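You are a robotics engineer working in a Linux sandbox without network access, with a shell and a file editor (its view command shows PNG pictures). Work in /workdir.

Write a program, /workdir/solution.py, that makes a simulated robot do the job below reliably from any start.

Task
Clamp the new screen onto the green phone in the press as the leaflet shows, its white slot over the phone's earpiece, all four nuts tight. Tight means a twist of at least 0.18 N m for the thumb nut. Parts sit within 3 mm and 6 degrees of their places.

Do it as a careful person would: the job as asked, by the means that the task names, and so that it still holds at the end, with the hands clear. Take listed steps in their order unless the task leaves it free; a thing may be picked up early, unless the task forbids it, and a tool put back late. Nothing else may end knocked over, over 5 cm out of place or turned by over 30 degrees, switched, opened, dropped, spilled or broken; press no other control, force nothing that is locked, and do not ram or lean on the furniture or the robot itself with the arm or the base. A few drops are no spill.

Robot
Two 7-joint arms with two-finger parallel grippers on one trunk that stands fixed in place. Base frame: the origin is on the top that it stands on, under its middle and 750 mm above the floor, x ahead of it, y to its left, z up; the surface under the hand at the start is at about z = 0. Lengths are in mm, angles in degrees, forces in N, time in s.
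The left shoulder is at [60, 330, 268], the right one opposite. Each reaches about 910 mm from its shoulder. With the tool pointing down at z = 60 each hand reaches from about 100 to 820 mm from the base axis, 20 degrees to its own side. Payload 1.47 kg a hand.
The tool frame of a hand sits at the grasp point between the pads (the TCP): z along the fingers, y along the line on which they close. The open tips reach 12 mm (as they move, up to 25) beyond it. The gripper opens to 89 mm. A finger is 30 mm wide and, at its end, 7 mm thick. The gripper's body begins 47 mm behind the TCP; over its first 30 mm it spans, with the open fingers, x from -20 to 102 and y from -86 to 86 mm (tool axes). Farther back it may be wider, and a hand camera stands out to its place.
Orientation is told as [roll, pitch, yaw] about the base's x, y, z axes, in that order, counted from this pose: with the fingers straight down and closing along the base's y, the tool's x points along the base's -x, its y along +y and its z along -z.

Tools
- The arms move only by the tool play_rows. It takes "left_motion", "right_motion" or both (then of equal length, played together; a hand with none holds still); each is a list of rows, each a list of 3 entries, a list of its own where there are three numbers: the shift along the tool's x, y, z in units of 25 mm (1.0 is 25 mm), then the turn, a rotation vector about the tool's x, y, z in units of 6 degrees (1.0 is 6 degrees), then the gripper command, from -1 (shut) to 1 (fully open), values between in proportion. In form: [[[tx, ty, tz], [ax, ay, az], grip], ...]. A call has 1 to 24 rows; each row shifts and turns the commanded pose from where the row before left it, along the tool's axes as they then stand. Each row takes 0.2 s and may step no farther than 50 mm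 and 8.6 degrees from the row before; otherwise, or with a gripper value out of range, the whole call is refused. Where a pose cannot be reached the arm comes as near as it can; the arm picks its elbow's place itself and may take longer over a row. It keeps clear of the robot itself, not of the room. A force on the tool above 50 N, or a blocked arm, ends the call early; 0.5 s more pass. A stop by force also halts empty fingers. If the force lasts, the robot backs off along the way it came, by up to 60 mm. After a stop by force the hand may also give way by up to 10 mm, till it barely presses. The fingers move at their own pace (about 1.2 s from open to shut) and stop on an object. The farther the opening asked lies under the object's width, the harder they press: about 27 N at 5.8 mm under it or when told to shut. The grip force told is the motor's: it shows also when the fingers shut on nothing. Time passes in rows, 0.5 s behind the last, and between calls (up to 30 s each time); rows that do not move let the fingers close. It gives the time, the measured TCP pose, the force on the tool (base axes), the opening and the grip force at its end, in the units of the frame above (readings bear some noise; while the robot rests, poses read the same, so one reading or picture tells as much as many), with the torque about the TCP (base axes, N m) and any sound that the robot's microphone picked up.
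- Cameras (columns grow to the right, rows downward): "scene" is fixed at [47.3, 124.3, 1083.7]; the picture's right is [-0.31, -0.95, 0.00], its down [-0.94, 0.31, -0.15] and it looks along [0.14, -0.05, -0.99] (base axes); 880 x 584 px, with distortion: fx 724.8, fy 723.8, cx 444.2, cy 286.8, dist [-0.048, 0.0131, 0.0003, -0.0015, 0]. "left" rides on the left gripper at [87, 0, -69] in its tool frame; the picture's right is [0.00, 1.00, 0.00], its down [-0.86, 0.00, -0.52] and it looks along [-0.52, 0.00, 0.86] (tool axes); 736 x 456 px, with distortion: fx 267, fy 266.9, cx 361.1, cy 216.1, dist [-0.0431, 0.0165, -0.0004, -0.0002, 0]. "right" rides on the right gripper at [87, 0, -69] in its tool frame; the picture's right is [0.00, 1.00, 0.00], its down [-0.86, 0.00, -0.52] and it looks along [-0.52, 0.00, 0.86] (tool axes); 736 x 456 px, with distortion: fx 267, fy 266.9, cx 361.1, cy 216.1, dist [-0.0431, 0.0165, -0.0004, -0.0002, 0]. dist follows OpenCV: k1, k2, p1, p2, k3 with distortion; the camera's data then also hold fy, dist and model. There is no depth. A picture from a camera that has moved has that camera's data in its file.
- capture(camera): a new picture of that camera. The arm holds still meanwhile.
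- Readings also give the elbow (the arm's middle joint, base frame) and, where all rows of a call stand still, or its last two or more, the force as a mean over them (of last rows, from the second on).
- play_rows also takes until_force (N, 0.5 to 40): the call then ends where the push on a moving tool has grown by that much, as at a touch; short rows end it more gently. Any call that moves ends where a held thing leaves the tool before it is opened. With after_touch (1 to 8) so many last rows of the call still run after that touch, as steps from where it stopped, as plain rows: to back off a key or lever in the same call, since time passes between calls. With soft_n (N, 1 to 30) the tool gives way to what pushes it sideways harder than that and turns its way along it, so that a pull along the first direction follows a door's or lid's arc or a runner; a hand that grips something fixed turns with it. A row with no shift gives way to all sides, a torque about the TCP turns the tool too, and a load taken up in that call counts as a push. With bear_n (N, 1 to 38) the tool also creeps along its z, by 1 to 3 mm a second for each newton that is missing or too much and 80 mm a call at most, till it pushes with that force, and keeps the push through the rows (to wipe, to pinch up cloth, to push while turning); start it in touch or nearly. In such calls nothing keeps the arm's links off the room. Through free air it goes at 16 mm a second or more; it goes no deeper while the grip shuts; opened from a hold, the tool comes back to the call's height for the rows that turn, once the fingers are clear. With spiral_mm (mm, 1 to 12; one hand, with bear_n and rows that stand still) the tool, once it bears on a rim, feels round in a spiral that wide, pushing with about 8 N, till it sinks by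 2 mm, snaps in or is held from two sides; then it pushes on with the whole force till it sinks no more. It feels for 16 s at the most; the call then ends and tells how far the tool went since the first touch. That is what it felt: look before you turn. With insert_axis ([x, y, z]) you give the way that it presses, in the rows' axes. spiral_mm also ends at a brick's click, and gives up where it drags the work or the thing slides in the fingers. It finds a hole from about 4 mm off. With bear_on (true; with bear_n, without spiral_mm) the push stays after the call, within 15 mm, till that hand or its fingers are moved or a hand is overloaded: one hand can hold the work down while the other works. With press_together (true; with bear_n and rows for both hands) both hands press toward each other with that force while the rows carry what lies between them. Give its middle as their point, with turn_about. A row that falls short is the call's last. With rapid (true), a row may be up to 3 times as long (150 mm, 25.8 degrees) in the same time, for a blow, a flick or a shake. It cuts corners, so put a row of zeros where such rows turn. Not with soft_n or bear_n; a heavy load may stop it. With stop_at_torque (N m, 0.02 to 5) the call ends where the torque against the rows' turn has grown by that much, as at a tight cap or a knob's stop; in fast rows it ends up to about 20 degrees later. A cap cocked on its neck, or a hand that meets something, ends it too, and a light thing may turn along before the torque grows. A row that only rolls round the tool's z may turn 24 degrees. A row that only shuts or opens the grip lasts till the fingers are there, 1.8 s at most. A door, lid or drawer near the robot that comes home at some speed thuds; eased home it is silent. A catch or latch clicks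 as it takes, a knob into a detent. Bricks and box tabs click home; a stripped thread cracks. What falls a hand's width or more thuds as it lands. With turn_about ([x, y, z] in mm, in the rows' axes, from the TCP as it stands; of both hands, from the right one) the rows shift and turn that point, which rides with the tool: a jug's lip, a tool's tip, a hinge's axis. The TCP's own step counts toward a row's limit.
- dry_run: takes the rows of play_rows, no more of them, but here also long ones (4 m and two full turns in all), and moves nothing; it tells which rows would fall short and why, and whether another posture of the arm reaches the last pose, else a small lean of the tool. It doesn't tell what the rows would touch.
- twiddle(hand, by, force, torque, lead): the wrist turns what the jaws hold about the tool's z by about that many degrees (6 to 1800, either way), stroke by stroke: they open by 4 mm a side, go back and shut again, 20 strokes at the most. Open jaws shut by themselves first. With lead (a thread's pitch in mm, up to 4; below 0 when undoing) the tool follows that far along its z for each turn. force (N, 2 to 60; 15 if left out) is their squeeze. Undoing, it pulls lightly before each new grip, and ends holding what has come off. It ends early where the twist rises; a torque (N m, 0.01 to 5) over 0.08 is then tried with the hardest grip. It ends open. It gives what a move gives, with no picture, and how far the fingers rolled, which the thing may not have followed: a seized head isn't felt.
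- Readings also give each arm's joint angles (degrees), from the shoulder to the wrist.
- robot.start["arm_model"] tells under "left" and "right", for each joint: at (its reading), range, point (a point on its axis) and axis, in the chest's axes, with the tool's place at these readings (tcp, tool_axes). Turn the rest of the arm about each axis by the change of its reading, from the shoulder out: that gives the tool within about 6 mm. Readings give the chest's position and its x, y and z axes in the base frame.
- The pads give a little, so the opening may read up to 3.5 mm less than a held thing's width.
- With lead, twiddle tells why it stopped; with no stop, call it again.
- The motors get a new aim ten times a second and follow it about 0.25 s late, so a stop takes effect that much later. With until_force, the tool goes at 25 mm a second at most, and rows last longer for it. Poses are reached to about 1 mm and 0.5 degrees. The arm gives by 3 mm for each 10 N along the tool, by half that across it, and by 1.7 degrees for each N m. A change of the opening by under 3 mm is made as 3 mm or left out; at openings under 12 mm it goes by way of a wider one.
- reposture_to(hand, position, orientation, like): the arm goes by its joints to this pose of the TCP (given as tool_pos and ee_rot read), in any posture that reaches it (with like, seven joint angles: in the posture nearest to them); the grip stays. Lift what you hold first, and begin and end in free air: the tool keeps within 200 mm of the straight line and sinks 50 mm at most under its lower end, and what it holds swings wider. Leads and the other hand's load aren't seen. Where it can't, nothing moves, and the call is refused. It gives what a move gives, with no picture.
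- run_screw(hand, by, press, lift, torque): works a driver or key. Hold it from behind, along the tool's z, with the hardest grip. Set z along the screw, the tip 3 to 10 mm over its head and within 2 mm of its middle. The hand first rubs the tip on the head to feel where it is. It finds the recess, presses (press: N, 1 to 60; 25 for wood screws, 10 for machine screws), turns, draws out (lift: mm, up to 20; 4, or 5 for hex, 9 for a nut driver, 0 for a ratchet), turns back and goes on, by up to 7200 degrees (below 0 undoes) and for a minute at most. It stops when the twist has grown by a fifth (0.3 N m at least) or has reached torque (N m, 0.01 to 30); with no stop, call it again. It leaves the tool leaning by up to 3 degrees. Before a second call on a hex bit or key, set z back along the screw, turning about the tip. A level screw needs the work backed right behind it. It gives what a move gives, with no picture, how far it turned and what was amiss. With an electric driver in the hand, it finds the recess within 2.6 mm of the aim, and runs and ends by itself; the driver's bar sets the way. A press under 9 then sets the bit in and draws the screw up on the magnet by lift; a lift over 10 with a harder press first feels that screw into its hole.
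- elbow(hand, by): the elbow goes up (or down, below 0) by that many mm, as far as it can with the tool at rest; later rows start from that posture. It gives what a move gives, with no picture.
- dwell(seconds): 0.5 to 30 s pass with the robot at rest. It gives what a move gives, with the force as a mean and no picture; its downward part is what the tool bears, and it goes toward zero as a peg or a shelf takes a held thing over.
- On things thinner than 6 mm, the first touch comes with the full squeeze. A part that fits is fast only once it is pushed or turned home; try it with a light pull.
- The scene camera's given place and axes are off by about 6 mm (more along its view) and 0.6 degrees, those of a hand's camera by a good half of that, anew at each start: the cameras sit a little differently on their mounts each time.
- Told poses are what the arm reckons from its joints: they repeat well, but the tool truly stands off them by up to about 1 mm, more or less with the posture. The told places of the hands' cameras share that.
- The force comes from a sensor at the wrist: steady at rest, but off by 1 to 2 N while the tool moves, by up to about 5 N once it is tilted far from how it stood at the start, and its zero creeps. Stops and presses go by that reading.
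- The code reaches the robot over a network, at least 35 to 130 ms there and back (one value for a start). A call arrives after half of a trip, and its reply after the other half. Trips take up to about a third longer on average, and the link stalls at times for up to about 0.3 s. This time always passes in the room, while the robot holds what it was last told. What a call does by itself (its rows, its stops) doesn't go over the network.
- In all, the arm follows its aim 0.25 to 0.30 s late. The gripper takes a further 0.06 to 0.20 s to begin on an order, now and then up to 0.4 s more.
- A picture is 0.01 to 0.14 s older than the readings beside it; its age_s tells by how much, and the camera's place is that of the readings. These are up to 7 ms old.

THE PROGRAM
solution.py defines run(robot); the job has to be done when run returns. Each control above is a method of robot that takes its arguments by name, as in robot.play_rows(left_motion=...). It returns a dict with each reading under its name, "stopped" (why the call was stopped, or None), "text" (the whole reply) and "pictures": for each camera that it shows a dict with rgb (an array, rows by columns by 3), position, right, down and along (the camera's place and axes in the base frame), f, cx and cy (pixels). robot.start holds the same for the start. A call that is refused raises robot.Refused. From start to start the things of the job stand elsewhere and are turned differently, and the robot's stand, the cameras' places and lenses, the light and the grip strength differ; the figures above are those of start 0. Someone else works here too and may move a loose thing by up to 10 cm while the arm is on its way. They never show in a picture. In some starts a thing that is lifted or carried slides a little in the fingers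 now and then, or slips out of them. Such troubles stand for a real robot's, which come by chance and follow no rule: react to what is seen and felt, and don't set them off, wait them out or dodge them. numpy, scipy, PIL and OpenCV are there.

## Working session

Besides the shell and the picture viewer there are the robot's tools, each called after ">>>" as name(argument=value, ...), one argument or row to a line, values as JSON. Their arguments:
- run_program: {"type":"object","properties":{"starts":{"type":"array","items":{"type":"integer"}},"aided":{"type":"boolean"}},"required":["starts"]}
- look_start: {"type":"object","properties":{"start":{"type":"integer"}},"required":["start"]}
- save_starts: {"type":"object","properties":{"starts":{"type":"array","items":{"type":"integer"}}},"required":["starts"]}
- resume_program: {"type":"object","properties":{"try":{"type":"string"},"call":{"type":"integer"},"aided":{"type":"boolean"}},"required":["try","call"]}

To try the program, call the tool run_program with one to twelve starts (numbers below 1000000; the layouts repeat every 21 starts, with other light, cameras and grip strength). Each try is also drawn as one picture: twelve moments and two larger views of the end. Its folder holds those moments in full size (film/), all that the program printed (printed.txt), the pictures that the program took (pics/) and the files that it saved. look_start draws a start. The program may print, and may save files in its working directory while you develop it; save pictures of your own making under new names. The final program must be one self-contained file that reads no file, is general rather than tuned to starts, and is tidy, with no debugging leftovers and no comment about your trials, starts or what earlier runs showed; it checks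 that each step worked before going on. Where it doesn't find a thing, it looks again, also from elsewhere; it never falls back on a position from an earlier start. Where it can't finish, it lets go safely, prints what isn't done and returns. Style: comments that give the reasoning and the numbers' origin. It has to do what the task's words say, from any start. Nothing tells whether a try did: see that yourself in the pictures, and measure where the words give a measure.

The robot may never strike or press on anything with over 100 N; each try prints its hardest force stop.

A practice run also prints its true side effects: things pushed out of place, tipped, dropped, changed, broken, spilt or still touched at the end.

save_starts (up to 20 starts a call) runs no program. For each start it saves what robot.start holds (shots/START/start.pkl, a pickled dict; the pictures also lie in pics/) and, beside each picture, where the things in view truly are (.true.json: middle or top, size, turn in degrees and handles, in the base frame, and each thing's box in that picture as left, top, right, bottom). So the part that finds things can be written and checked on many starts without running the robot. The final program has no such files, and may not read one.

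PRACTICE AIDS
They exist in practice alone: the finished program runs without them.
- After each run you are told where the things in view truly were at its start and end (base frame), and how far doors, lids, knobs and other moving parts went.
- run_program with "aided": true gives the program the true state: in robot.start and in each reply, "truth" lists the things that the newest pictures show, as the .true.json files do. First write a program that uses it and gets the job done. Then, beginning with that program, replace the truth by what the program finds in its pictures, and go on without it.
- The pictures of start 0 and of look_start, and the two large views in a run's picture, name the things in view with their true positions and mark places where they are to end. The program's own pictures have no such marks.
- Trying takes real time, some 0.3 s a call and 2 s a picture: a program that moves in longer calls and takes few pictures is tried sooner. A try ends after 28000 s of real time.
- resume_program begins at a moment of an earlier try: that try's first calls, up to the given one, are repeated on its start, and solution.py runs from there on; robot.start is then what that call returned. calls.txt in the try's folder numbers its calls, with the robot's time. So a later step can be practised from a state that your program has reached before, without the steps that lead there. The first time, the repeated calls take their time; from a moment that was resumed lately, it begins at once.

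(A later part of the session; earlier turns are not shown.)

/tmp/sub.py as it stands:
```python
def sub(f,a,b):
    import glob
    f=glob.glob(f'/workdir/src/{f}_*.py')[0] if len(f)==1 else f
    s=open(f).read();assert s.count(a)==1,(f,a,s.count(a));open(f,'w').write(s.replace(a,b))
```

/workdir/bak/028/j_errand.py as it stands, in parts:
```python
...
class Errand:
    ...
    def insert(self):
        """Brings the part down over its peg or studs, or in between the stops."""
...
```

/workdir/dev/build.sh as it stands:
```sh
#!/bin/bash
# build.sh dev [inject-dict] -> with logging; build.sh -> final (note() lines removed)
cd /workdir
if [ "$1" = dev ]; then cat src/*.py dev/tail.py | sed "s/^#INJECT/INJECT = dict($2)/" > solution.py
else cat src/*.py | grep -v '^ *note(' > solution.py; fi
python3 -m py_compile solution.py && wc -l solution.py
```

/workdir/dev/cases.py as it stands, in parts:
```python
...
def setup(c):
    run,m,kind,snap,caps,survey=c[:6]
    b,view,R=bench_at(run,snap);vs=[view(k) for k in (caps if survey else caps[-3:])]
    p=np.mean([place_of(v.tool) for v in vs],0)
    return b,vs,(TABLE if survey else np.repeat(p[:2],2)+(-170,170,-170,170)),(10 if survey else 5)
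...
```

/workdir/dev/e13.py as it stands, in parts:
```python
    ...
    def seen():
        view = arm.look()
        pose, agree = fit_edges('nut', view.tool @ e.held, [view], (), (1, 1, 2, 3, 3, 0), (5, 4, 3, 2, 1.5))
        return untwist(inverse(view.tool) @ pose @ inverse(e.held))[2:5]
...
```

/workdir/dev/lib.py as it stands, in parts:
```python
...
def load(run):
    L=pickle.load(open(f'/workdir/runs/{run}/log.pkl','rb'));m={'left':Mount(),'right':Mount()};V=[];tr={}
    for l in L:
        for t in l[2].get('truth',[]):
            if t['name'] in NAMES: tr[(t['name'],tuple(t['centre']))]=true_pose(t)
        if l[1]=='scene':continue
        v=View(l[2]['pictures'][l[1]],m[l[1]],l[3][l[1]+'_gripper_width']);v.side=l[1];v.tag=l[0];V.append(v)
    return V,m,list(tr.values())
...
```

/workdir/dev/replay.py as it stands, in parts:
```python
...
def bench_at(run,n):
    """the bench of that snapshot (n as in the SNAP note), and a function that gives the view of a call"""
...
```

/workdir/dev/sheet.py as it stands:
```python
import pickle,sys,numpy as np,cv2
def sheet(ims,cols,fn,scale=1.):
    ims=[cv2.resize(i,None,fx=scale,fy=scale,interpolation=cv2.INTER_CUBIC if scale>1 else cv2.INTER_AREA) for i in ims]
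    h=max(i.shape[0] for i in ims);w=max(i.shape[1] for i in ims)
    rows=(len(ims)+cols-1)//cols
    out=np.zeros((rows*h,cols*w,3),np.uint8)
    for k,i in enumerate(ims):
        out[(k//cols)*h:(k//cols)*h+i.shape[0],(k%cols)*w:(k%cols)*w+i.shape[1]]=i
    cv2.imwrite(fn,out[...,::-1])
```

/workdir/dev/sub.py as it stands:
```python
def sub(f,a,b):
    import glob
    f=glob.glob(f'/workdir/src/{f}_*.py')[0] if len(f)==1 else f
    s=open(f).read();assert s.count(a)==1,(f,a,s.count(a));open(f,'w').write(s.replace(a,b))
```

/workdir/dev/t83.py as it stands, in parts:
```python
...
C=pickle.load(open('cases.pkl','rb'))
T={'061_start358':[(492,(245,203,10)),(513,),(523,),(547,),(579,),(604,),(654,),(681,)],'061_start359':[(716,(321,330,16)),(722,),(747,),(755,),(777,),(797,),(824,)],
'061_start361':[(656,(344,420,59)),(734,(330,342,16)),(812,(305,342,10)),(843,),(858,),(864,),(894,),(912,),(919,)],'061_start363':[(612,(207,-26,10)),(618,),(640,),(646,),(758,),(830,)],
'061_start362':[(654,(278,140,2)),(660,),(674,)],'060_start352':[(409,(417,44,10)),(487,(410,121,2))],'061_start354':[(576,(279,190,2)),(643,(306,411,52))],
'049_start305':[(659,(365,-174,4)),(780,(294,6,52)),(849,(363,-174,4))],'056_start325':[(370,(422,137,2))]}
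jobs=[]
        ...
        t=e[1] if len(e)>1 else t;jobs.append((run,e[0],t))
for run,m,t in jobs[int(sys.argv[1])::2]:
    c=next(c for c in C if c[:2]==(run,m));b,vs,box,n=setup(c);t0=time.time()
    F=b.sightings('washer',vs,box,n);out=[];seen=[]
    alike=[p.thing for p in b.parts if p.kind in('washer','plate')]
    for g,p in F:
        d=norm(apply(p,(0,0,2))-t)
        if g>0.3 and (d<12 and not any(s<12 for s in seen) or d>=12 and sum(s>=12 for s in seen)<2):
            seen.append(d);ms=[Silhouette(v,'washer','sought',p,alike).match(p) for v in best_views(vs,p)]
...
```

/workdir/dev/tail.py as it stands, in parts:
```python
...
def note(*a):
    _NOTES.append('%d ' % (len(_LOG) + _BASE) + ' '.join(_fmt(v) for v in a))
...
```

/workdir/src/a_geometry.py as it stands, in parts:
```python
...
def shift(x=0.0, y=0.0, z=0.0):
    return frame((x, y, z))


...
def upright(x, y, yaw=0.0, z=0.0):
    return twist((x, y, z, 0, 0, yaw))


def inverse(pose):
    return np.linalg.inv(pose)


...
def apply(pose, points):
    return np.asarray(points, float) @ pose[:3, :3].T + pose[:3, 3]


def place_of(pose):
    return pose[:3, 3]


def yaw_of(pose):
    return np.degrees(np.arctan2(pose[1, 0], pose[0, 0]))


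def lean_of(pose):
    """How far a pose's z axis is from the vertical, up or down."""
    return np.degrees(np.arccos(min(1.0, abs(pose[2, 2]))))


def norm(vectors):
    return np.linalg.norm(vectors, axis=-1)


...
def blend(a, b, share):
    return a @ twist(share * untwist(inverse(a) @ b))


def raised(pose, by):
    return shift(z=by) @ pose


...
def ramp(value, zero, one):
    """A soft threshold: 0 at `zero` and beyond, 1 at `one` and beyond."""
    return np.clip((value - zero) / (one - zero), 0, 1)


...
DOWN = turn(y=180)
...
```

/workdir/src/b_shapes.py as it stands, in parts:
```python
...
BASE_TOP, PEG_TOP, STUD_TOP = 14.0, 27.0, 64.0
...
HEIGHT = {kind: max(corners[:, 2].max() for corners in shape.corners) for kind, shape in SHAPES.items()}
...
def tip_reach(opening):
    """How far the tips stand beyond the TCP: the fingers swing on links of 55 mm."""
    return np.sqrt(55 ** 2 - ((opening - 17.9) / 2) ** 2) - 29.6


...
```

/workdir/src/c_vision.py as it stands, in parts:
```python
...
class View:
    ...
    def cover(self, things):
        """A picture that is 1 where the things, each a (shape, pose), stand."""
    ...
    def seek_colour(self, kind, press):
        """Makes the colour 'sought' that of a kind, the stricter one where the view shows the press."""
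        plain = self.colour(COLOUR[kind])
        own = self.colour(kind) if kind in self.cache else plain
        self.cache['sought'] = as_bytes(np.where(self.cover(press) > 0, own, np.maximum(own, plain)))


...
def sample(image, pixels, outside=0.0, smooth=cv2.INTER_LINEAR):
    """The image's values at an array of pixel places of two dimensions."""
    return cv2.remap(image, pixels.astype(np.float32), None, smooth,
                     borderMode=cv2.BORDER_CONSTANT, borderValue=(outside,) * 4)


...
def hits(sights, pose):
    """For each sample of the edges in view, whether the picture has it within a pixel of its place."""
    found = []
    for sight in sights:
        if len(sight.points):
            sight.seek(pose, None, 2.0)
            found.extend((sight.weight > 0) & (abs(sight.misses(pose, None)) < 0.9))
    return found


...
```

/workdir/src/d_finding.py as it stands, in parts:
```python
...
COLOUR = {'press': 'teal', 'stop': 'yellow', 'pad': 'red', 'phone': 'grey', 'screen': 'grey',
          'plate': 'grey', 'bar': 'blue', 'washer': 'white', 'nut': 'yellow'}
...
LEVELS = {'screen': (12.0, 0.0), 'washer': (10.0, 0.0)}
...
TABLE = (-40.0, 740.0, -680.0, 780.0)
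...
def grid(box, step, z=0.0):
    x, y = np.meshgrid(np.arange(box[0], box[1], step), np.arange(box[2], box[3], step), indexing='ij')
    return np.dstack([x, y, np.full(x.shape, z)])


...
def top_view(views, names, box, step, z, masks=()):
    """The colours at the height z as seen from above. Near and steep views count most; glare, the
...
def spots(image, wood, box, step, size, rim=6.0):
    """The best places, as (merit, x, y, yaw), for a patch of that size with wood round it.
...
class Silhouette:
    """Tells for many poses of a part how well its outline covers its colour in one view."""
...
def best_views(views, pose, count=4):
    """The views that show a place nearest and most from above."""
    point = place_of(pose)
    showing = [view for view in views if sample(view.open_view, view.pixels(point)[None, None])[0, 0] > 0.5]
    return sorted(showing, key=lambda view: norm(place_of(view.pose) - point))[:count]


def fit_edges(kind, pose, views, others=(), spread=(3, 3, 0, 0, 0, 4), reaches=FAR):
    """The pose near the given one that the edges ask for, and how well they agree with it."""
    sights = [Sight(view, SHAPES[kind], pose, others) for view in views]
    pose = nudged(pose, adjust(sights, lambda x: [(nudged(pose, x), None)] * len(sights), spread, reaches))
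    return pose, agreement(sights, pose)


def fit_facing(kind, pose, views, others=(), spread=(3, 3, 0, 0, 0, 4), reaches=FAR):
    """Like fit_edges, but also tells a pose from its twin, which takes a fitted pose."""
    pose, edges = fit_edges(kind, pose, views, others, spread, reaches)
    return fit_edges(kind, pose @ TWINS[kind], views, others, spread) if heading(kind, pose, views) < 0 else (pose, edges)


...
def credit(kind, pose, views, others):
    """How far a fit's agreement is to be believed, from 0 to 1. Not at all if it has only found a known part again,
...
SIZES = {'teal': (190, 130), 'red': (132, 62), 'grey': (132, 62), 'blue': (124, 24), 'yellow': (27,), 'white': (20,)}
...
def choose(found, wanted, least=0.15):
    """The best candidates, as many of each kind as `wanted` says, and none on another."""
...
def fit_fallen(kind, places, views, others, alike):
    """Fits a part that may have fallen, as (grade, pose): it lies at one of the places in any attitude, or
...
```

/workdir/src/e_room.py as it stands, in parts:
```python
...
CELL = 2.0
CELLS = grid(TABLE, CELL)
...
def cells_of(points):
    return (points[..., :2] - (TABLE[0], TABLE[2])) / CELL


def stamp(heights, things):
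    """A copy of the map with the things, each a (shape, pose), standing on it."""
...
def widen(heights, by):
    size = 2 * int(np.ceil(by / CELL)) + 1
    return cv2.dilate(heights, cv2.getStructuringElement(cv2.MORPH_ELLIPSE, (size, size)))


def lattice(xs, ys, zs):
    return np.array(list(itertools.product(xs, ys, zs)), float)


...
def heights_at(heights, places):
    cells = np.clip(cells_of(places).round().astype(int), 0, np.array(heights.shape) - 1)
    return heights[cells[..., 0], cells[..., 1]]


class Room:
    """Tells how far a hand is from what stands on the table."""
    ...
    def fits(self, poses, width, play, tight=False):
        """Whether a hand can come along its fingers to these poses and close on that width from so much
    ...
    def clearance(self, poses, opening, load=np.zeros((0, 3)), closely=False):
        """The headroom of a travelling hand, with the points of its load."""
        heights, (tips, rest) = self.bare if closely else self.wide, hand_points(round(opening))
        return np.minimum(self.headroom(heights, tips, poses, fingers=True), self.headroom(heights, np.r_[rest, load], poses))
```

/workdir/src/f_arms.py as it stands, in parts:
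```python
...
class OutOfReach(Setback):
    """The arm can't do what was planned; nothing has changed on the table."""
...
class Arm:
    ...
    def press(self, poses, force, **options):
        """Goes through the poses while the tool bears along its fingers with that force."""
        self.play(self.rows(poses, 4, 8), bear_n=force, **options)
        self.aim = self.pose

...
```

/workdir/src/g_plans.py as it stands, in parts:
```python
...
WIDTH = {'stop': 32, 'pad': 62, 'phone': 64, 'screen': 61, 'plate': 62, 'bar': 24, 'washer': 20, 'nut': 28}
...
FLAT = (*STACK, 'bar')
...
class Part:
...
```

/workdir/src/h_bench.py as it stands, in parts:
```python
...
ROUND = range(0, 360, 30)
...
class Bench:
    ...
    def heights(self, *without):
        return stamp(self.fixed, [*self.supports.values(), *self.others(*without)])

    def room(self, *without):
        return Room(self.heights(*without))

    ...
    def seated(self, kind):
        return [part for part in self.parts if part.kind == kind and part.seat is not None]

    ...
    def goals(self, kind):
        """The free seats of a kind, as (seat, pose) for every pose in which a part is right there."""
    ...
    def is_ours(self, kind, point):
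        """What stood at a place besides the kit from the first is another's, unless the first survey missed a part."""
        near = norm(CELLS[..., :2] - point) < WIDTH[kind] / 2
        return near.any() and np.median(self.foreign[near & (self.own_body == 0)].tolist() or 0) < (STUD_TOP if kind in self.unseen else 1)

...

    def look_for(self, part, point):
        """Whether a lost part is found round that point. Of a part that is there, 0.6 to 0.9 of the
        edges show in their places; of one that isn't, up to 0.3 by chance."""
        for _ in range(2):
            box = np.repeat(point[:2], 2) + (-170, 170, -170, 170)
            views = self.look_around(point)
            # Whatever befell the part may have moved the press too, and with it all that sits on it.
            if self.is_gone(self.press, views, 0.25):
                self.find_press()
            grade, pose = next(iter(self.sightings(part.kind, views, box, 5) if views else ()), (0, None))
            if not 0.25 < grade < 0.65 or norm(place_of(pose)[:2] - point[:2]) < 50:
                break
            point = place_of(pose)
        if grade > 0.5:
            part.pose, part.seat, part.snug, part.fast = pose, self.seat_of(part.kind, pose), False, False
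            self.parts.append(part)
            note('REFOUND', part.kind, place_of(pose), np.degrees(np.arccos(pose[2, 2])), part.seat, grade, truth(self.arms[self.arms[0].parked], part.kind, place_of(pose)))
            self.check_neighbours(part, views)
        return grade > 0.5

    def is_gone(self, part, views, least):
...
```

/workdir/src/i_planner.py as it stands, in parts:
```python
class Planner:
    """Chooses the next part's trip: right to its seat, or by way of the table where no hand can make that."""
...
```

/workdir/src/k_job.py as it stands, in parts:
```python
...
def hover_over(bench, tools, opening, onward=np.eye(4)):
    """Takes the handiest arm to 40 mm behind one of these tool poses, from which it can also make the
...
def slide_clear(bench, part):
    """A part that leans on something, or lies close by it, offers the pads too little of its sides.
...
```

```bash
cd /workdir/dev && export OMP_NUM_THREADS=1; cat > t84.py <<'E'
from cases import *
import re
C=pickle.load(open('cases.pkl','rb'));seen=set()
for l in sorted(open('/tmp/o0').read().split('\n')+open('/tmp/o1').read().split('\n')):
    if not l: continue
    w=l.split();c=next(c for c in C if c[0].endswith(w[0]) and c[1]==int(w[1]) and c[2]=='washer');b=None;out=[]
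    for g,m,p in re.findall(r'- g(\S+) m(\S+)/\S+ \[([^\]]*)\]',l):
        p=np.array(p.split(),float);k=(w[0],*(p[:2]//15))
        if float(g)>0.5 and k not in seen:
            seen.add(k);b=b or bench_at(c[0],c[3])[0];D=ndimage.distance_transform_edt((b.foreign==0)&(b.own_body==0))*CELL
            out.append('g%s m%s %s D%.0f P%.0f'%(g,m,p.astype(int),heights_at(D,p),norm(p[:2]-place_of(b.press.pose)[:2])))
    if out: print(w[0],w[1],' | '.join(out))
c=next(c for c in C if c[:2]==('061_start358',547));b,vs,box,n=setup(c)
top=top_view(vs,['white'],TABLE,CELL,15.)['white']
im=np.dstack([u8(top),u8(top),u8((b.foreign>0)*0.6)])[::-1,::-1];cv2.imwrite('/tmp/v.png',cv2.resize(im,None,fx=2,fy=2,interpolation=0))
E
python3 t84.py
```

```text
305 659 g0.86 m0.33 [239  51  22] D164 P83 | g0.60 m-0.10 [529 -43  12] D0 P233
305 849 g0.87 m0.39 [519   0  12] D0 P208 | g0.87 m0.38 [520 -59  12] D0 P233
325 370 g0.53 m0.25 [403 337  60] D118 P61 | g0.53 m0.40 [395 328  70] D126 P51
352 409 g0.59 m0.00 [368 266  67] D158 P29 | g0.59 m0.46 [523 124  10] D2 P188
352 487 g0.53 m0.08 [521 148  17] D6 P169 | g0.52 m0.10 [517 150  17] D10 P165
354 576 g0.60 m0.44 [248 415  60] D142 P63 | g0.55 m0.43 [248 401  74] D136 P56
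358 513 g0.70 m0.26 [295 344  70] D172 P53
358 523 g0.58 m0.37 [234 203   5] D150 P194 | g0.55 m0.33 [517 230  10] D6 P217
358 547 g0.76 m0.66 [335 -63  10] D11 P425
358 579 g0.61 m0.48 [ 223 -323   20] D11 P696
358 604 g0.72 m0.81 [ 213 -347   18] D11 P721
358 654 g0.74 m0.52 [308 -47  20] D32 P411
358 681 g0.56 m0.75 [ 221 -431   10] D0 P803 | g0.55 m0.78 [ 225 -342   10] D10 P714
359 722 g0.59 m0.14 [323 365  43] D201 P78
359 747 g0.72 m0.59 [ 333 -167   20] D0 P464 | g0.72 m0.60 [ 331 -164   20] D0 P462
359 755 g0.65 m0.02 [322 351  60] D198 P67
359 777 g0.65 m0.36 [390 231  40] D138 P72
359 797 g0.71 m-0.17 [526 186  22] D4 P199
359 824 g0.62 m0.35 [401 250  55] D128 P61
361 656 g0.86 m0.70 [317 302   0] D193 P85
361 843 g0.77 m0.67 [335 -66  10] D8 P437 | g0.75 m0.64 [306 -49  10] D30 P424
361 858 g0.55 m0.27 [530 193   0] D0 P240
361 894 g0.74 m0.62 [281 -73  18] D0 P452
361 912 g0.66 m-0.04 [ 218 -336   10] D0 P722
362 654 g0.78 m0.38 [288 373  24] D167 P69
363 618 g0.59 m0.17 [253  11  33] D174 P85
363 640 g0.70 m0.49 [ 339 -373   20] D4 P439 | g0.66 m0.55 [ 286 -359   10] D0 P426
363 758 g0.87 m0.56 [ 297 -520    6] D22 P586 | g0.84 m0.53 [ 304 -515   11] D18 P581
363 830 g0.53 m0.32 [ 302 -348   16] D0 P414
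```

View /tmp/v.png

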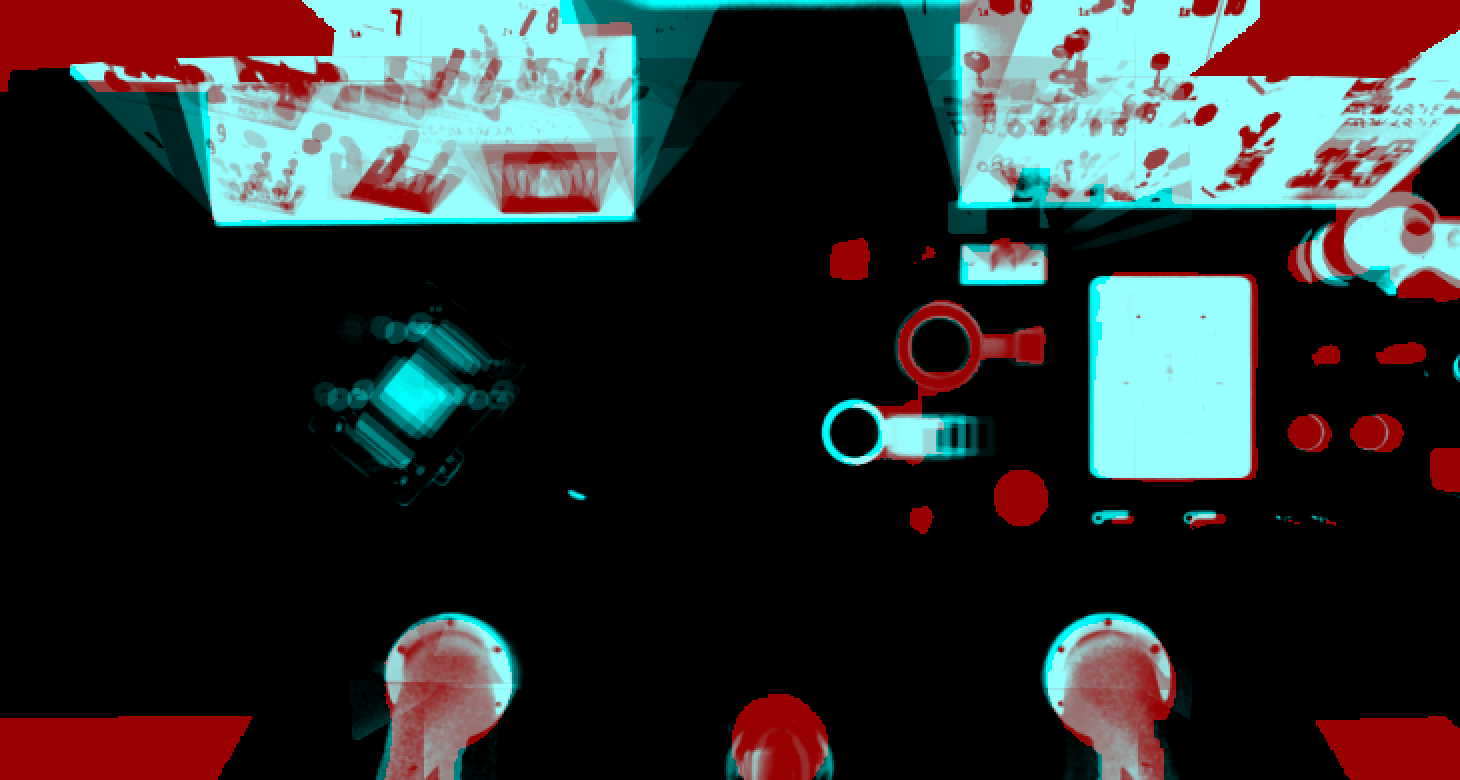

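```bash
cd /workdir && export OMP_NUM_THREADS=1; cat > /tmp/ed.py <<'E'
import sys; sys.path.insert(0,'dev')
from sub import sub
sub('h', """        alike = [part.thing for part in self.parts if COLOUR[part.kind] == name and (part.seat is None or name != 'grey')
                 or (part.kind, kind) == ('plate', 'washer')]
        for view in views:
            view.seek_colour(kind, press)
""", """        alike = [part.thing for part in self.parts if COLOUR[part.kind] == name and (part.seat is None or name != 'grey')]
        plates, bars = ([part.thing for part in self.seated(under) if kind == 'washer'] for under in ('plate', 'bar'))
        for view in views:
            # The plate is as white as a washer.
            view.seek_colour(kind, press, cv2.dilate(view.cover(plates), np.ones((5, 5))) > cv2.erode(view.cover(bars), np.ones((5, 5))))
""")
sub('h', "SIZES[name], alike + [bar.thing for bar in self.seated('bar')]))[:1]", "SIZES[name], alike + bars))[:1]")
sub('c', """    def seek_colour(self, kind, press):
        \"\"\"Makes the colour 'sought' that of a kind, the stricter one where the view shows the press.\"\"\"
""", """    def seek_colour(self, kind, press, blank):
        \"\"\"Makes the colour 'sought' that of a kind, the stricter one where the view shows the press, and none where blank.\"\"\"
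""")
sub('c', "own, np.maximum(own, plain)))", "own, np.maximum(own, plain)) * ~blank)")
sub('h', """        for _, goal in {seat: (seat, goal) for seat, goal in self.goals(kind)}.values():
""", """        for _, plate in plates:
            # On the plate only its edges show, so it is tried every 6 mm between the bars.
            near = best_views(views, plate)
            pose, edges = max((fit_edges(kind, plate @ shift(*at), near, others, (3, 3, 0, 0, 0, 0))
                               for at in lattice(range(-18, 19, 6), range(-27, 28, 6), [HEIGHT['plate']])), key=lambda fit: fit[1])
            found.append((edges * credit(kind, pose, near, others), pose))
        if kind == 'washer':
            found = [(grade * self.washer_credit(pose, views, alike), pose) for grade, pose in found]
        for _, goal in {seat: (seat, goal) for seat, goal in self.goals(kind)}.values():
""")
sub('h', """    def sightings(self, kind, views, box, count):
""", """    def washer_credit(self, pose, views, alike):
        \"\"\"A washer has so few edges that, aslant, it fits studs, print and others' things by chance. Its colour has
        to bear it out, which matches by 0.55 to 0.8 where it is, and it mustn't be within 35 mm of such things.\"\"\"
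        match = np.mean([Silhouette(view, 'washer', 'sought', pose, alike).match(pose) for view in best_views(views, pose)] or 0)
        if lean_of(pose) < 20:
            return 0.8 + 0.2 * ramp(match, 0.3, 0.55)
        cluttered = (self.foreign + self.own_body)[norm(CELLS[..., :2] - place_of(pose)[:2]) < 35].any()
        return (0.45 + 0.55 * ramp(match, 0.3, 0.55)) * (0.55 if cluttered else 1)

    def sightings(self, kind, views, box, count):
""")
E
python3 /tmp/ed.py; cd dev; sed -i "s/if p.kind in('washer','plate')/if p.kind=='washer'/; s/g>0.3 and/g>0.25 and/; s/(656,(344,420,59))/(656,(317,302,2))/" t83.py
(python3 t83.py 0 > /tmp/o0 2>&1 & python3 t83.py 1 > /tmp/o1 2>&1; wait); sort /tmp/o0 /tmp/o1 | sed 's/\.\]/]/g; s/\. / /g' | cut -c1-120
```

```text
305 659   10s TRUE d1 g0.74 m0.78/0.79  L7 | - g0.31 m0.08/0.08 [270  99  53] L0 | - g0.30 m0.17/0.28 [295   6  58] L0
305 780   12s TRUE d1 g0.81 m0.79/0.93  L0 | - g0.30 m0.26/0.33 [269  99  53] L0 | - g0.29 m0.25/0.33 [270 100  57] L0
305 849   3s TRUE d1 g0.81 m0.81/0.84  L11 | - g0.33 m0.00/0.00 [311  89  38] L0 | - g0.31 m0.39/0.39 [519   0  12] L41
325 370   8s TRUE d0 g0.86 m0.78/0.80  L0 | - g0.37 m0.41/0.41 [309 370  60] L90 | - g0.36 m0.40/0.40 [395 328  70] L89
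352 409   8s TRUE d2 g0.76 m0.61/0.79  L90 | - g0.35 m0.14/0.14 [451 295  50] L0 | - g0.34 m0.34/0.34 [357 311  55] L0
352 487   8s TRUE d0 g0.84 m0.76/0.77  L0 | - g0.29 m0.13/0.13 [357 312  50] L0 | - g0.26 m0.35/0.35 [358 312  57] L0
354 576   8s TRUE d0 g0.85 m0.77/0.78  L0 | - g0.46 m0.44/0.44 [248 415  60] L90 | - g0.40 m0.43/0.43 [248 401  74] L90
354 643   9s TRUE d0 g0.79 m0.67/0.83  L0 | - g0.28 m0.20/0.23 [115 312  10] L0
358 492   6s TRUE d1 g0.61 m0.62/0.62  L90 | - g0.33 m0.14/0.14 [111 343  10] L0
358 513   7s TRUE d0 g0.75 m0.68/0.80  L90 | - g0.30 m0.12/0.12 [278 351  60] L90 | - g0.28 m0.00/0.01 [342 330  38] L0
358 523   7s - g0.35 m0.37/0.37 [234 203   5] L45
358 547 S  20s TRUE d5 g0.73 m0.60/0.67  L72 | - g0.42 m0.66/0.67 [335 -63  10] L90 | - g0.41 m0.64/0.66 [336 -68  10] L
358 579  out 8s - g0.43 m0.00/0.00 [314 353  38] L0 | - g0.40 m0.16/0.16 [284 351  49] L0
358 604  out 6s - g0.39 m0.81/0.81 [ 213 -347   18] L62 | - g0.39 m0.81/0.81 [ 217 -347   19] L62
358 654 S  20s TRUE d3 g0.79 m0.58/0.63  L70 | - g0.43 m0.57/0.61 [333 -75  10] L90 | - g0.40 m0.65/0.69 [328 -61  10] L
358 681  out 5s - g0.36 m0.08/0.12 [  81 -379   10] L0 | - g0.31 m0.75/0.76 [ 221 -431   10] L90
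359 716   9s - g0.31 m0.18/0.20 [319 343  57] L0 | - g0.30 m0.14/0.16 [319 344  55] L0
359 722   12s - g0.46 m0.28/0.47 [308 264  54] L0 | - g0.44 m0.51/0.51 [328 361  43] L81 | TRUE d12 g0.33 m0.44/0.52  L8
359 747 S  23s - g0.40 m0.59/0.65 [ 333 -167   20] L90 | - g0.40 m0.60/0.65 [ 331 -164   20] L90
359 755   13s TRUE d6 g0.35 m0.46/0.62  L35 | - g0.32 m0.41/0.66 [324 347  59] L60 | - g0.29 m0.02/0.02 [322 351  60] L8
359 777   8s - g0.38 m0.07/0.13 [319 344  50] L0 | - g0.32 m0.15/0.17 [319 343  53] L0
359 797   11s - g0.30 m0.15/0.22 [319 342  50] L0 | - g0.30 m0.13/0.13 [317 349  60] L90
359 824   8s - g0.38 m0.26/0.36 [308 265  54] L0 | - g0.35 m0.07/0.12 [319 344  49] L0 | TRUE d10 g0.25 m0.04/0.13  L60
361 656   9s TRUE d0 g0.86 m0.70/0.80  L0 | - g0.28 m0.16/0.22 [349 311  48] L0 | - g0.27 m0.19/0.26 [387 430  50] L0
361 734   11s TRUE d0 g0.91 m0.59/0.78  L0
361 812   10s TRUE d1 g0.80 m0.72/0.82  L71 | - g0.29 m0.15/0.20 [ 98 285  10] L0 | - g0.26 m0.16/0.18 [113 324  10] L0
361 843 S  23s TRUE d0 g0.73 m0.61/0.82  L81 | - g0.42 m0.67/0.69 [335 -66  10] L90 | - g0.41 m0.64/0.67 [306 -49  10] L
361 858   7s TRUE d1 g0.82 m0.62/0.82  L69 | - g0.44 m0.27/0.27 [530 193   0] L0 | - g0.31 m0.00/0.00 [545 263   0] L0
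361 864   7s TRUE d1 g0.78 m0.73/0.84  L71 | - g0.25 m-0.00/0.00 [355 340  38] L0
361 894 S  22s TRUE d1 g0.77 m0.66/0.81  L81 | - g0.41 m0.62/0.67 [281 -73  18] L81 | - g0.41 m0.60/0.66 [338 -74  20] L
361 912  out 7s - g0.47 m0.16/0.16 [306 378  59] L0 | - g0.37 m0.07/0.10 [  81 -379   10] L0
361 919  out 6s - g0.36 m0.59/0.61 [ 218 -336    7] L57 | - g0.26 m0.10/0.14 [  79 -280   10] L0
362 654   5s TRUE d0 g0.86 m0.78/0.81  L0 | - g0.49 m0.38/0.38 [288 373  24] L76
362 660  out 6s 
362 674   6s TRUE d0 g0.93 m0.77/0.81  L0 | - g0.26 m0.25/0.27 [309 335  54] L0 | - g0.25 m0.00/0.00 [385 393  38] L0
363 612   12s TRUE d2 g0.74 m0.63/0.80  L89 | - g0.30 m0.19/0.24 [262  38  58] L0 | - g0.30 m0.25/0.25 [373  94  59] L0
363 618   10s TRUE d4 g0.38 m0.34/0.34  L81 | - g0.29 m0.23/0.27 [374  94  57] L0 | - g0.27 m0.17/0.30 [253  11  33] L51
363 640 S  23s TRUE d2 g0.75 m0.56/0.63  L60 | - g0.44 m0.12/0.22 [  82 -377   10] L0 | - g0.39 m0.18/0.22 [ 81 277  10]
363 646   5s - g0.30 m0.13/0.19 [373  94  50] L0
363 758 S  19s TRUE d2 g0.71 m0.63/0.75  L81 | - g0.48 m0.56/0.62 [ 297 -520    6] L43 | - g0.46 m0.58/0.62 [ 465 -490  
363 830  out 5s - g0.42 m0.28/0.28 [280 115  54] L0 | - g0.38 m0.05/0.05 [280 115  50] L0
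```

```bash
cd /workdir && export OMP_NUM_THREADS=1; python3 - <<'E'
import re
s=open('src/h_bench.py').read()
a=s.index('    def washer_credit');b=s.index('    def look_for')
s=s[:a]+'''    def washer_credit(self, pose, views, masks):
        """A washer has so few edges that, aslant, it fits studs, print and others' things by chance. Its colour has
        to bear it out, which matches by 0.55 to 0.8 where it is, and it mustn't be within 35 mm of such things."""
        match = np.mean([Silhouette(view, 'washer', 'sought', pose, masks).match(pose) for view in best_views(views, pose)] or 0)
        if lean_of(pose) < 20:
            return 0.8 + 0.2 * ramp(match, 0.3, 0.55)
        cluttered = (self.foreign + self.own_body)[norm(CELLS[..., :2] - place_of(pose)[:2]) < 35].any()
        return (0.45 + 0.55 * ramp(match, 0.3, 0.55)) * (0.55 if cluttered else 1)

    def patches(self, kind, views, box, count):
        """Where the views have patches of a kind's colour and size, as (x, y, yaw, the things that were masked)."""
        name, size, press = COLOUR[kind], SIZES[COLOUR[kind]], place_of(self.press.pose)[:2]
        alike = [part.thing for part in self.parts if COLOUR[part.kind] == name and (part.seat is None or name != 'grey')]
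        plates, bars = ([part.thing for part in self.seated(under) if kind == 'washer'] for under in ('plate', 'bar'))
        for view in views:
            # The plate is as white as a washer.
            view.seek_colour(kind, [part.thing for part in self.parts if part is self.press or part.seat is not None],
                             widen(view.cover(plates), 4) > 1 - widen(1 - view.cover(bars), 4))

        def at_height_of(z, size, masks=alike, reach=np.inf):
            top = top_view(views, ['sought'], box, CELL, z, masks)['sought']
            return [(x, y, yaw, masks) for _, x, y, yaw in spots(top, 1 - top, box, CELL, size)
                    if norm((x, y) - press) < reach and self.is_ours(kind, (x, y))]

        # It lies on the table or on something known, but not on a peg or a stud.
        ground = sample(ndimage.grey_opening(stamp(np.zeros_like(self.fixed), self.others()), 7),
                        cells_of(grid(box, CELL))[..., ::-1], smooth=cv2.INTER_NEAREST)
        found = at_height_of(ground + HEIGHT[kind] / 2, size)[:count]
        if kind in FLAT:
            # One that hangs on the studs, or stands on its edge against them, shows best at half their height.
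            found += at_height_of(35.0, (size[0], 16), reach=130)[:1]
        if kind == 'washer':
            # It may come to rest on its edge, where only its rim is bright, or get in under a bar.
            found += at_height_of(ground + 15, (18, 7))[:count] + at_height_of(BASE_TOP + 3, size, alike + plates + bars, 130)[:1]
        return found

    def sightings(self, kind, views, box, count):
        """Where the views show a part of that kind besides the known ones, as (grade, pose), best first."""
        others, found = self.others(), []
        tops = stamp(np.zeros_like(self.fixed), others)
        for x, y, yaw, masks in self.patches(kind, views, box, count):
            levels = np.percentile(tops[norm(CELLS[..., :2] - (x, y)) < WIDTH[kind] / 2], (10, 50, 90), method='nearest').round(1)
            levels = {*levels, *(level for level in LEVELS.get(kind, ()) if level > levels[0])}
            grade, pose = fit_fallen(kind, [upright(x, y, yaw, level) for level in sorted(levels)], views, others, masks)
            found.append((grade * (self.washer_credit(pose, views, masks) if kind == 'washer' else 1), pose))
        for plate in self.seated('plate') if kind == 'washer' else ():
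            # On the plate only its edges show, so it is tried every 6 mm between the bars.
            near = best_views(views, plate.pose)
            pose, edges = max((fit_edges(kind, plate.pose @ shift(*at), near, others, (3, 3, 0, 0, 0, 0))
                               for at in lattice(range(-18, 19, 6), range(-27, 28, 6), [HEIGHT['plate']])), key=lambda fit: fit[1])
            found.append((0.8 * edges * credit(kind, pose, near, others), pose))
        for _, goal in {seat: (seat, goal) for seat, goal in self.goals(kind)}.values():
            for lift in (0, 4, 8) if kind in ('washer', 'nut') else (0,):
                pose, edges = fit_facing(kind, raised(goal, lift), best_views(views, goal), others, (1, 1, 2, 0, 0, 2))
                found.append((0.9 * edges * credit(kind, pose, best_views(views, goal), others), pose))
        note('sightings', *(np.r_[grade, place_of(pose), lean_of(pose) * np.sign(pose[2, 2])] for grade, pose in sorted(found, key=lambda entry: -entry[0])[:3]))
        return sorted(found, key=lambda entry: -entry[0])

'''+s[b:]
open('src/h_bench.py','w').write(s)
import sys; sys.path.insert(0,'dev')
from sub import sub
sub('h',"widen(view.cover(plates), 4) > 1 - widen(1 - view.cover(bars), 4))","cv2.dilate(view.cover(plates), np.ones((5, 5))) > cv2.erode(view.cover(bars), np.ones((5, 5))))")
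sub('h','''        edges show in their places; of one that isn't, up to 0.3 by chance."""
        for _ in range(2):
''','''        edges show in their places; of one that isn't, up to 0.3 by chance, and up to 0.5 from afar."""
        for _ in range(2):
''')
sub('h','''            if not 0.25 < grade < 0.65 or norm(place_of(pose)[:2] - point[:2]) < 50:
                break
            point = place_of(pose)
        if grade > 0.5:
''','''            off = norm(place_of(pose)[:2] - point[:2]) if grade else 0
            if not 0.25 < grade < 0.65 or off < 50:
                break
            point = place_of(pose)
        found = grade > (0.5 if off < 120 else 0.65)
        if found:
''')
sub('h',"        return grade > 0.5\n","        return found\n")
E
cd dev; sed -i "s/^for run,m,t in jobs\[/jobs=[j for j in jobs if len(sys.argv)<3 or j[0][-3:] in sys.argv[2]]\nfor run,m,t in jobs[/" t83.py
(python3 t83.py 0 359,354,361 > /tmp/o0 2>&1 & python3 t83.py 1 359,354,361 > /tmp/o1 2>&1; wait); sort /tmp/o0 /tmp/o1 | sed 's/\.\]/]/g; s/\. / /g' | cut -c1-100
```

```text
354 576   8s TRUE d0 g0.85 m0.77/0.78  L0 | - g0.46 m0.44/0.44 [248 415  60] L90 | - g0.40 m0.43/0.4
354 643   10s TRUE d0 g0.79 m0.67/0.83  L0 | - g0.28 m0.20/0.23 [115 312  10] L0
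359 716   9s TRUE d1 g0.96 m0.15/0.30  L0 | - g0.31 m0.18/0.20 [319 343  57] L0 | - g0.30 m0.14/0.16
359 722   11s TRUE d0 g0.83 m0.43/0.69  L0 | - g0.46 m0.28/0.47 [308 264  54] L0 | - g0.44 m0.51/0.5
359 747 S  22s TRUE d1 g0.79 m0.28/0.62  L0 | - g0.40 m0.59/0.65 [ 333 -167   20] L90 | - g0.40 m0.6
359 755   12s TRUE d1 g0.77 m0.48/0.77  L0 | - g0.32 m0.41/0.66 [324 347  59] L60 | - g0.29 m0.02/0.
359 777   8s - g0.38 m0.07/0.13 [319 344  50] L0 | - g0.32 m0.15/0.17 [319 343  53] L0 | TRUE d10 g0
359 797   10s TRUE d0 g0.83 m0.41/0.69  L0 | - g0.30 m0.15/0.22 [319 342  50] L0 | - g0.30 m0.13/0.1
359 824   8s TRUE d1 g0.79 m0.23/0.52  L0 | - g0.38 m0.26/0.36 [308 265  54] L0 | - g0.35 m0.07/0.12
361 656   9s TRUE d0 g0.86 m0.70/0.80  L0 | - g0.28 m0.16/0.22 [349 311  48] L0 | - g0.27 m0.19/0.26
361 734   11s TRUE d0 g0.91 m0.59/0.78  L0
361 812   10s TRUE d1 g0.80 m0.72/0.82  L71 | - g0.29 m0.15/0.20 [ 98 285  10] L0 | - g0.26 m0.16/0.
361 843 S  23s TRUE d1 g0.73 m0.62/0.83  L81 | - g0.42 m0.67/0.69 [335 -66  10] L90 | - g0.41 m0.64/
361 858   7s TRUE d1 g0.82 m0.62/0.82  L69 | - g0.44 m0.27/0.27 [530 193   0] L0 | - g0.31 m0.00/0.0
361 864   7s TRUE d1 g0.81 m0.72/0.85  L73 | - g0.25 m-0.00/0.00 [355 340  38] L0
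361 894 S  22s TRUE d1 g0.77 m0.66/0.81  L81 | - g0.41 m0.62/0.67 [281 -73  18] L81 | - g0.41 m0.60/
361 912  out 8s - g0.47 m0.16/0.16 [306 378  59] L0 | - g0.37 m0.07/0.10 [  81 -379   10] L0
361 919  out 6s - g0.36 m0.59/0.61 [ 218 -336    7] L57 | - g0.26 m0.10/0.14 [  79 -280   10] L0
```

```bash
cd /workdir && export OMP_NUM_THREADS=1; python3 - <<'E'
import sys; sys.path.insert(0,'dev')
from sub import sub
sub('k','''    tools = np.array([upright(*spot[:2], yaw_of(part.pose) + yaw, spot[2]) @ DOWN @ shift(z=-tip_reach(gap)) for yaw in yaws])
    ways = np.array([[blend(tool, motion @ tool, share) for share in (0, 0.5, 1)] for tool in tools])
    arm, tool = hover_over(bench, tools[[room.clearance(way, gap, closely=True).min() > -12 for way in ways]], gap, motion)
''','''    # A washer gets into nooks of the press that the fingers don't, but a corner of their tips is enough for it.
    washer, ahead = part.kind == 'washer', yaw_of((part if part.kind in FLAT else bench.press).pose)
    asides = list(itertools.product(range(-18, 19, 6), range(-12, 13, 6))) if washer else [(0, 0)]
    tools = np.array([upright(*spot[:2], ahead + yaw, spot[2]) @ DOWN @ shift(*aside, -tip_reach(gap)) for aside in asides for yaw in yaws])
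    for share in (0, 0.1, 0.25, 0.5, 1):
        way = np.reshape([blend(tool, motion @ tool, share) for tool in tools], (-1, 4, 4))
        tools = tools[room.fits(way, gap, 0) if washer else room.clearance(way, gap, closely=True) > -12]
    off = norm(tools[:, :2, 3] - spot[:2])
    arm, tool = hover_over(bench, tools[off < off.min(initial=np.inf) + 3], gap, motion)
''')
E
cd dev; cat > t85.py <<'E'
from cases import *
import time
C=pickle.load(open('cases.pkl','rb'))
def hover(bench,tools,opening,onward):
    P=bench.press.pose
    print('   hover',len(tools),[(*apply(inverse(P),place_of(t))[:2].round().tolist(),round(yaw_of(inverse(P)@t@DOWN))) for t in tools[:4]],'slide',(onward[:3,3]@P[:3,:3]).round())
    if not len(tools): raise OutOfReach('x')
    raise End
import lib
lib.hover_over=hover
for run,m in [('061_start359',716),('061_start361',734),('061_start361',858),('049_start305',849),('061_start358',513),('061_start363',612),('061_start354',643)]:
    c=next(c for c in C if c[:2]==(run,m));b,vs,box,n=setup(c);t0=time.time()
    g,p=b.sightings('washer',vs,box,n)[0];part=Part('washer',p)
    b.parts=[q for q in b.parts if q.kind!='washer' or q.seat is not None]+[part]
    pl=Planner(b).choose('washer')
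    print(run,m,apply(inverse(b.press.pose),place_of(p)),lean_of(p).round(),pl and (round(pl.cost,1),pl.seat,place_of(pl.goal)),'%.0fs'%(time.time()-t0));t0=time.time()
    try: slide_clear(b,part)
    except (End,Setback) as e: print('  ',repr(e),'%.0fs'%(time.time()-t0))
E
python3 t85.py
```

```text
061_start359 716 [26.76 44.71 14.  ] 0.0 None 9s
   hover 0 [] slide [-31.  74.   0.]
   hover 0 [] slide [-56.  71.   0.]
   hover 0 [] slide [-11.  74.   0.]
   hover 0 [] slide [ 9. 74.  0.]
   hover 0 [] slide [-88.  66.   0.]
   hover 0 [] slide [-29.  69.   0.]
   Setback('the washer can be neither grasped nor slid clear') 0s
061_start361 734 [-3.09 46.96 14.  ] 0.0 None 11s
   hover 2 [(-3.0, 53.0, 90), (-3.0, 53.0, -90)] slide [23. 71.  0.]
   End() 0s
061_start361 858 [10.67 67.72  9.13] 69.0 None 7s
   hover 26 [(13.0, 78.0, 120), (9.0, 78.0, 150), (5.0, 76.0, -180), (3.0, 67.0, -120)] slide [ 2. 50.  0.]
   End() 0s
049_start305 849 [ -20.33 -240.2     1.58] 11.0 (np.float64(0.1), None, array([ 358., -146.,    0.])) 3s
   hover 12 [(-20.0, -240.0, 0), (-20.0, -240.0, 30), (-20.0, -240.0, 60), (-20.0, -240.0, 90)] slide [20. 35.  0.]
   End() 1s
061_start358 513 [-23.48 187.01  10.09] 90.0 (np.float64(4.4), None, array([326.67, 247.23,   7.73])) 7s
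   hover 12 [(-25.0, 186.0, 0), (-25.0, 186.0, 30), (-25.0, 186.0, 60), (-25.0, 186.0, 90)] slide [-20.  -3.   0.]
   End() 1s
061_start363 612 [-112.4    89.9     8.69] 89.0 (np.float64(4.3), None, array([204.77, -23.33,   7.73])) 12s
   hover 12 [(-113.0, 88.0, 0), (-113.0, 88.0, 30), (-113.0, 88.0, 60), (-113.0, 88.0, 90)] slide [ -6. -19.   0.]
   End() 1s
061_start354 643 [34.55 -5.83 50.  ] 0.0 (np.float64(2.9), 0, array([252.76, 419.18,  50.  ])) 9s
   hover 9 [(35.0, -6.0, 0), (35.0, -6.0, 30), (35.0, -6.0, 60), (35.0, -6.0, 90)] slide [-76. 118.   0.]
   End() 1s
```

```bash
cd /workdir && sed -n '/^class Arm/,$p' src/f_arms.py | sed -n '/def travel/,$p'
```

```text
    def travel(self, goal, posture, room):
        """Takes the empty hand to a pose. A way that the robot gives up is planned anew from where it ended."""
        for skip in (0, 0, 2):
            for stations, postures in itertools.islice(self.routes(goal, posture, room), skip, skip + 1):
                if apart(self.aim, stations[0])[0] > 2:
                    self.attempt(stations[0], step=45)
                if all(map(self.swing, postures[1:], stations[1:])) and (
                        apart(stations[-1], goal)[0] < 2 or self.attempt(goal, step=45)):
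                    return
            self.draw_in(room)
        raise OutOfReach(f'there is no free way for the {self.side} hand')

    def park(self, room):
        if not self.parked:
            self.travel(self.rest, self.rest_posture[0], room)
            self.parked = True
```

```bash
cd /workdir && export OMP_NUM_THREADS=1; python3 - <<'E'
import sys; sys.path.insert(0,'dev')
from sub import sub
sub('k','''    room, (gap, yaws) = bench.room(part), (30, (90, -90)) if part.kind in FLAT else (6, ROUND)
''','''    room, (gap, yaws) = Room(widen(bench.heights(part), 2)), (30, (90, -90)) if part.kind in FLAT else (6, ROUND)
''')
sub('k',"room.fits(way, gap, 0) if washer","room.fits(way, gap, 0, tight=True) if washer")
sub('k',"Room(widen(bench.heights(part), 2)), (30","Room(widen(bench.heights(part), 2 * (part.kind == 'washer'))), (30")
E
cd dev; sed -i "s/,('049_start305',849).*\]:/]:/" t85.py; python3 t85.py
```

```text
061_start359 716 [26.76 44.71 14.  ] 0.0 None 8s
   hover 2 [(9.0, 57.0, 180), (9.0, 57.0, 0)] slide [-31.  74.   0.]
   End() 0s
061_start361 734 [-3.09 46.96 14.  ] 0.0 None 10s
   hover 8 [(-9.0, 53.0, 180), (-3.0, 53.0, 90), (3.0, 53.0, 0), (-3.0, 53.0, 180)] slide [23. 71.  0.]
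   End() 0s
061_start361 858 [10.67 67.72  9.13] 69.0 None 6s
   hover 2 [(11.0, 70.0, 150), (11.0, 70.0, -30)] slide [ 2. 50.  0.]
   End() 0s
```

```bash
cd /workdir && sed -n '/^def drag/,/^def slide_clear/p' src/k_job.py && dev/build.sh dev "washer=0.8,most=2,late=7,stop=0.15,upto=6"
```

```text
def drag(bench, part, spot, motion, then=()):
    """The fingertips bear on a part's top at a spot, and draw it through a level motion and then through
    some small shifts. It follows only roughly, and has to be looked for."""
    room, (gap, yaws) = Room(widen(bench.heights(part), 2 * (part.kind == 'washer'))), (30, (90, -90)) if part.kind in FLAT else (6, ROUND)
    # A washer gets into nooks of the press that the fingers don't, but a corner of their tips is enough for it.
    washer, ahead = part.kind == 'washer', yaw_of((part if part.kind in FLAT else bench.press).pose)
    asides = list(itertools.product(range(-18, 19, 6), range(-12, 13, 6))) if washer else [(0, 0)]
    tools = np.array([upright(*spot[:2], ahead + yaw, spot[2]) @ DOWN @ shift(*aside, -tip_reach(gap)) for aside in asides for yaw in yaws])
    for share in (0, 0.1, 0.25, 0.5, 1):
        way = np.reshape([blend(tool, motion @ tool, share) for tool in tools], (-1, 4, 4))
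        tools = tools[room.fits(way, gap, 0, tight=True) if washer else room.clearance(way, gap, closely=True) > -12]
    off = norm(tools[:, :2, 3] - spot[:2])
    arm, tool = hover_over(bench, tools[off < off.min(initial=np.inf) + 3], gap, motion)
    arm.attempt(raised(tool, -3), step=3, until_force=2)
    arm.press([arm.aim] * 4, 5)
    note('DRAG', part.kind, spot, place_of(motion @ tool) - place_of(tool), yaw_of(motion), untwist(inverse(tool) @ arm.pose)[2], truth(arm, part.kind))
    arm.press([blend(arm.aim, motion @ arm.aim, share) for share in np.linspace(0, 1, 24)], 5)
    if then:
        arm.press([arm.aim @ shift(*at) for at in then], 3)
    note('dragged', place_of(arm.pose), arm.reading('wrist_force'), truth(arm, part.kind), truth(arm, 'screen'))
    arm.attempt(backed(arm.aim, 40))
    part.pose = motion @ part.pose
    bench.lose(part)


def slide_clear(bench, part):
2790 solution.py
```

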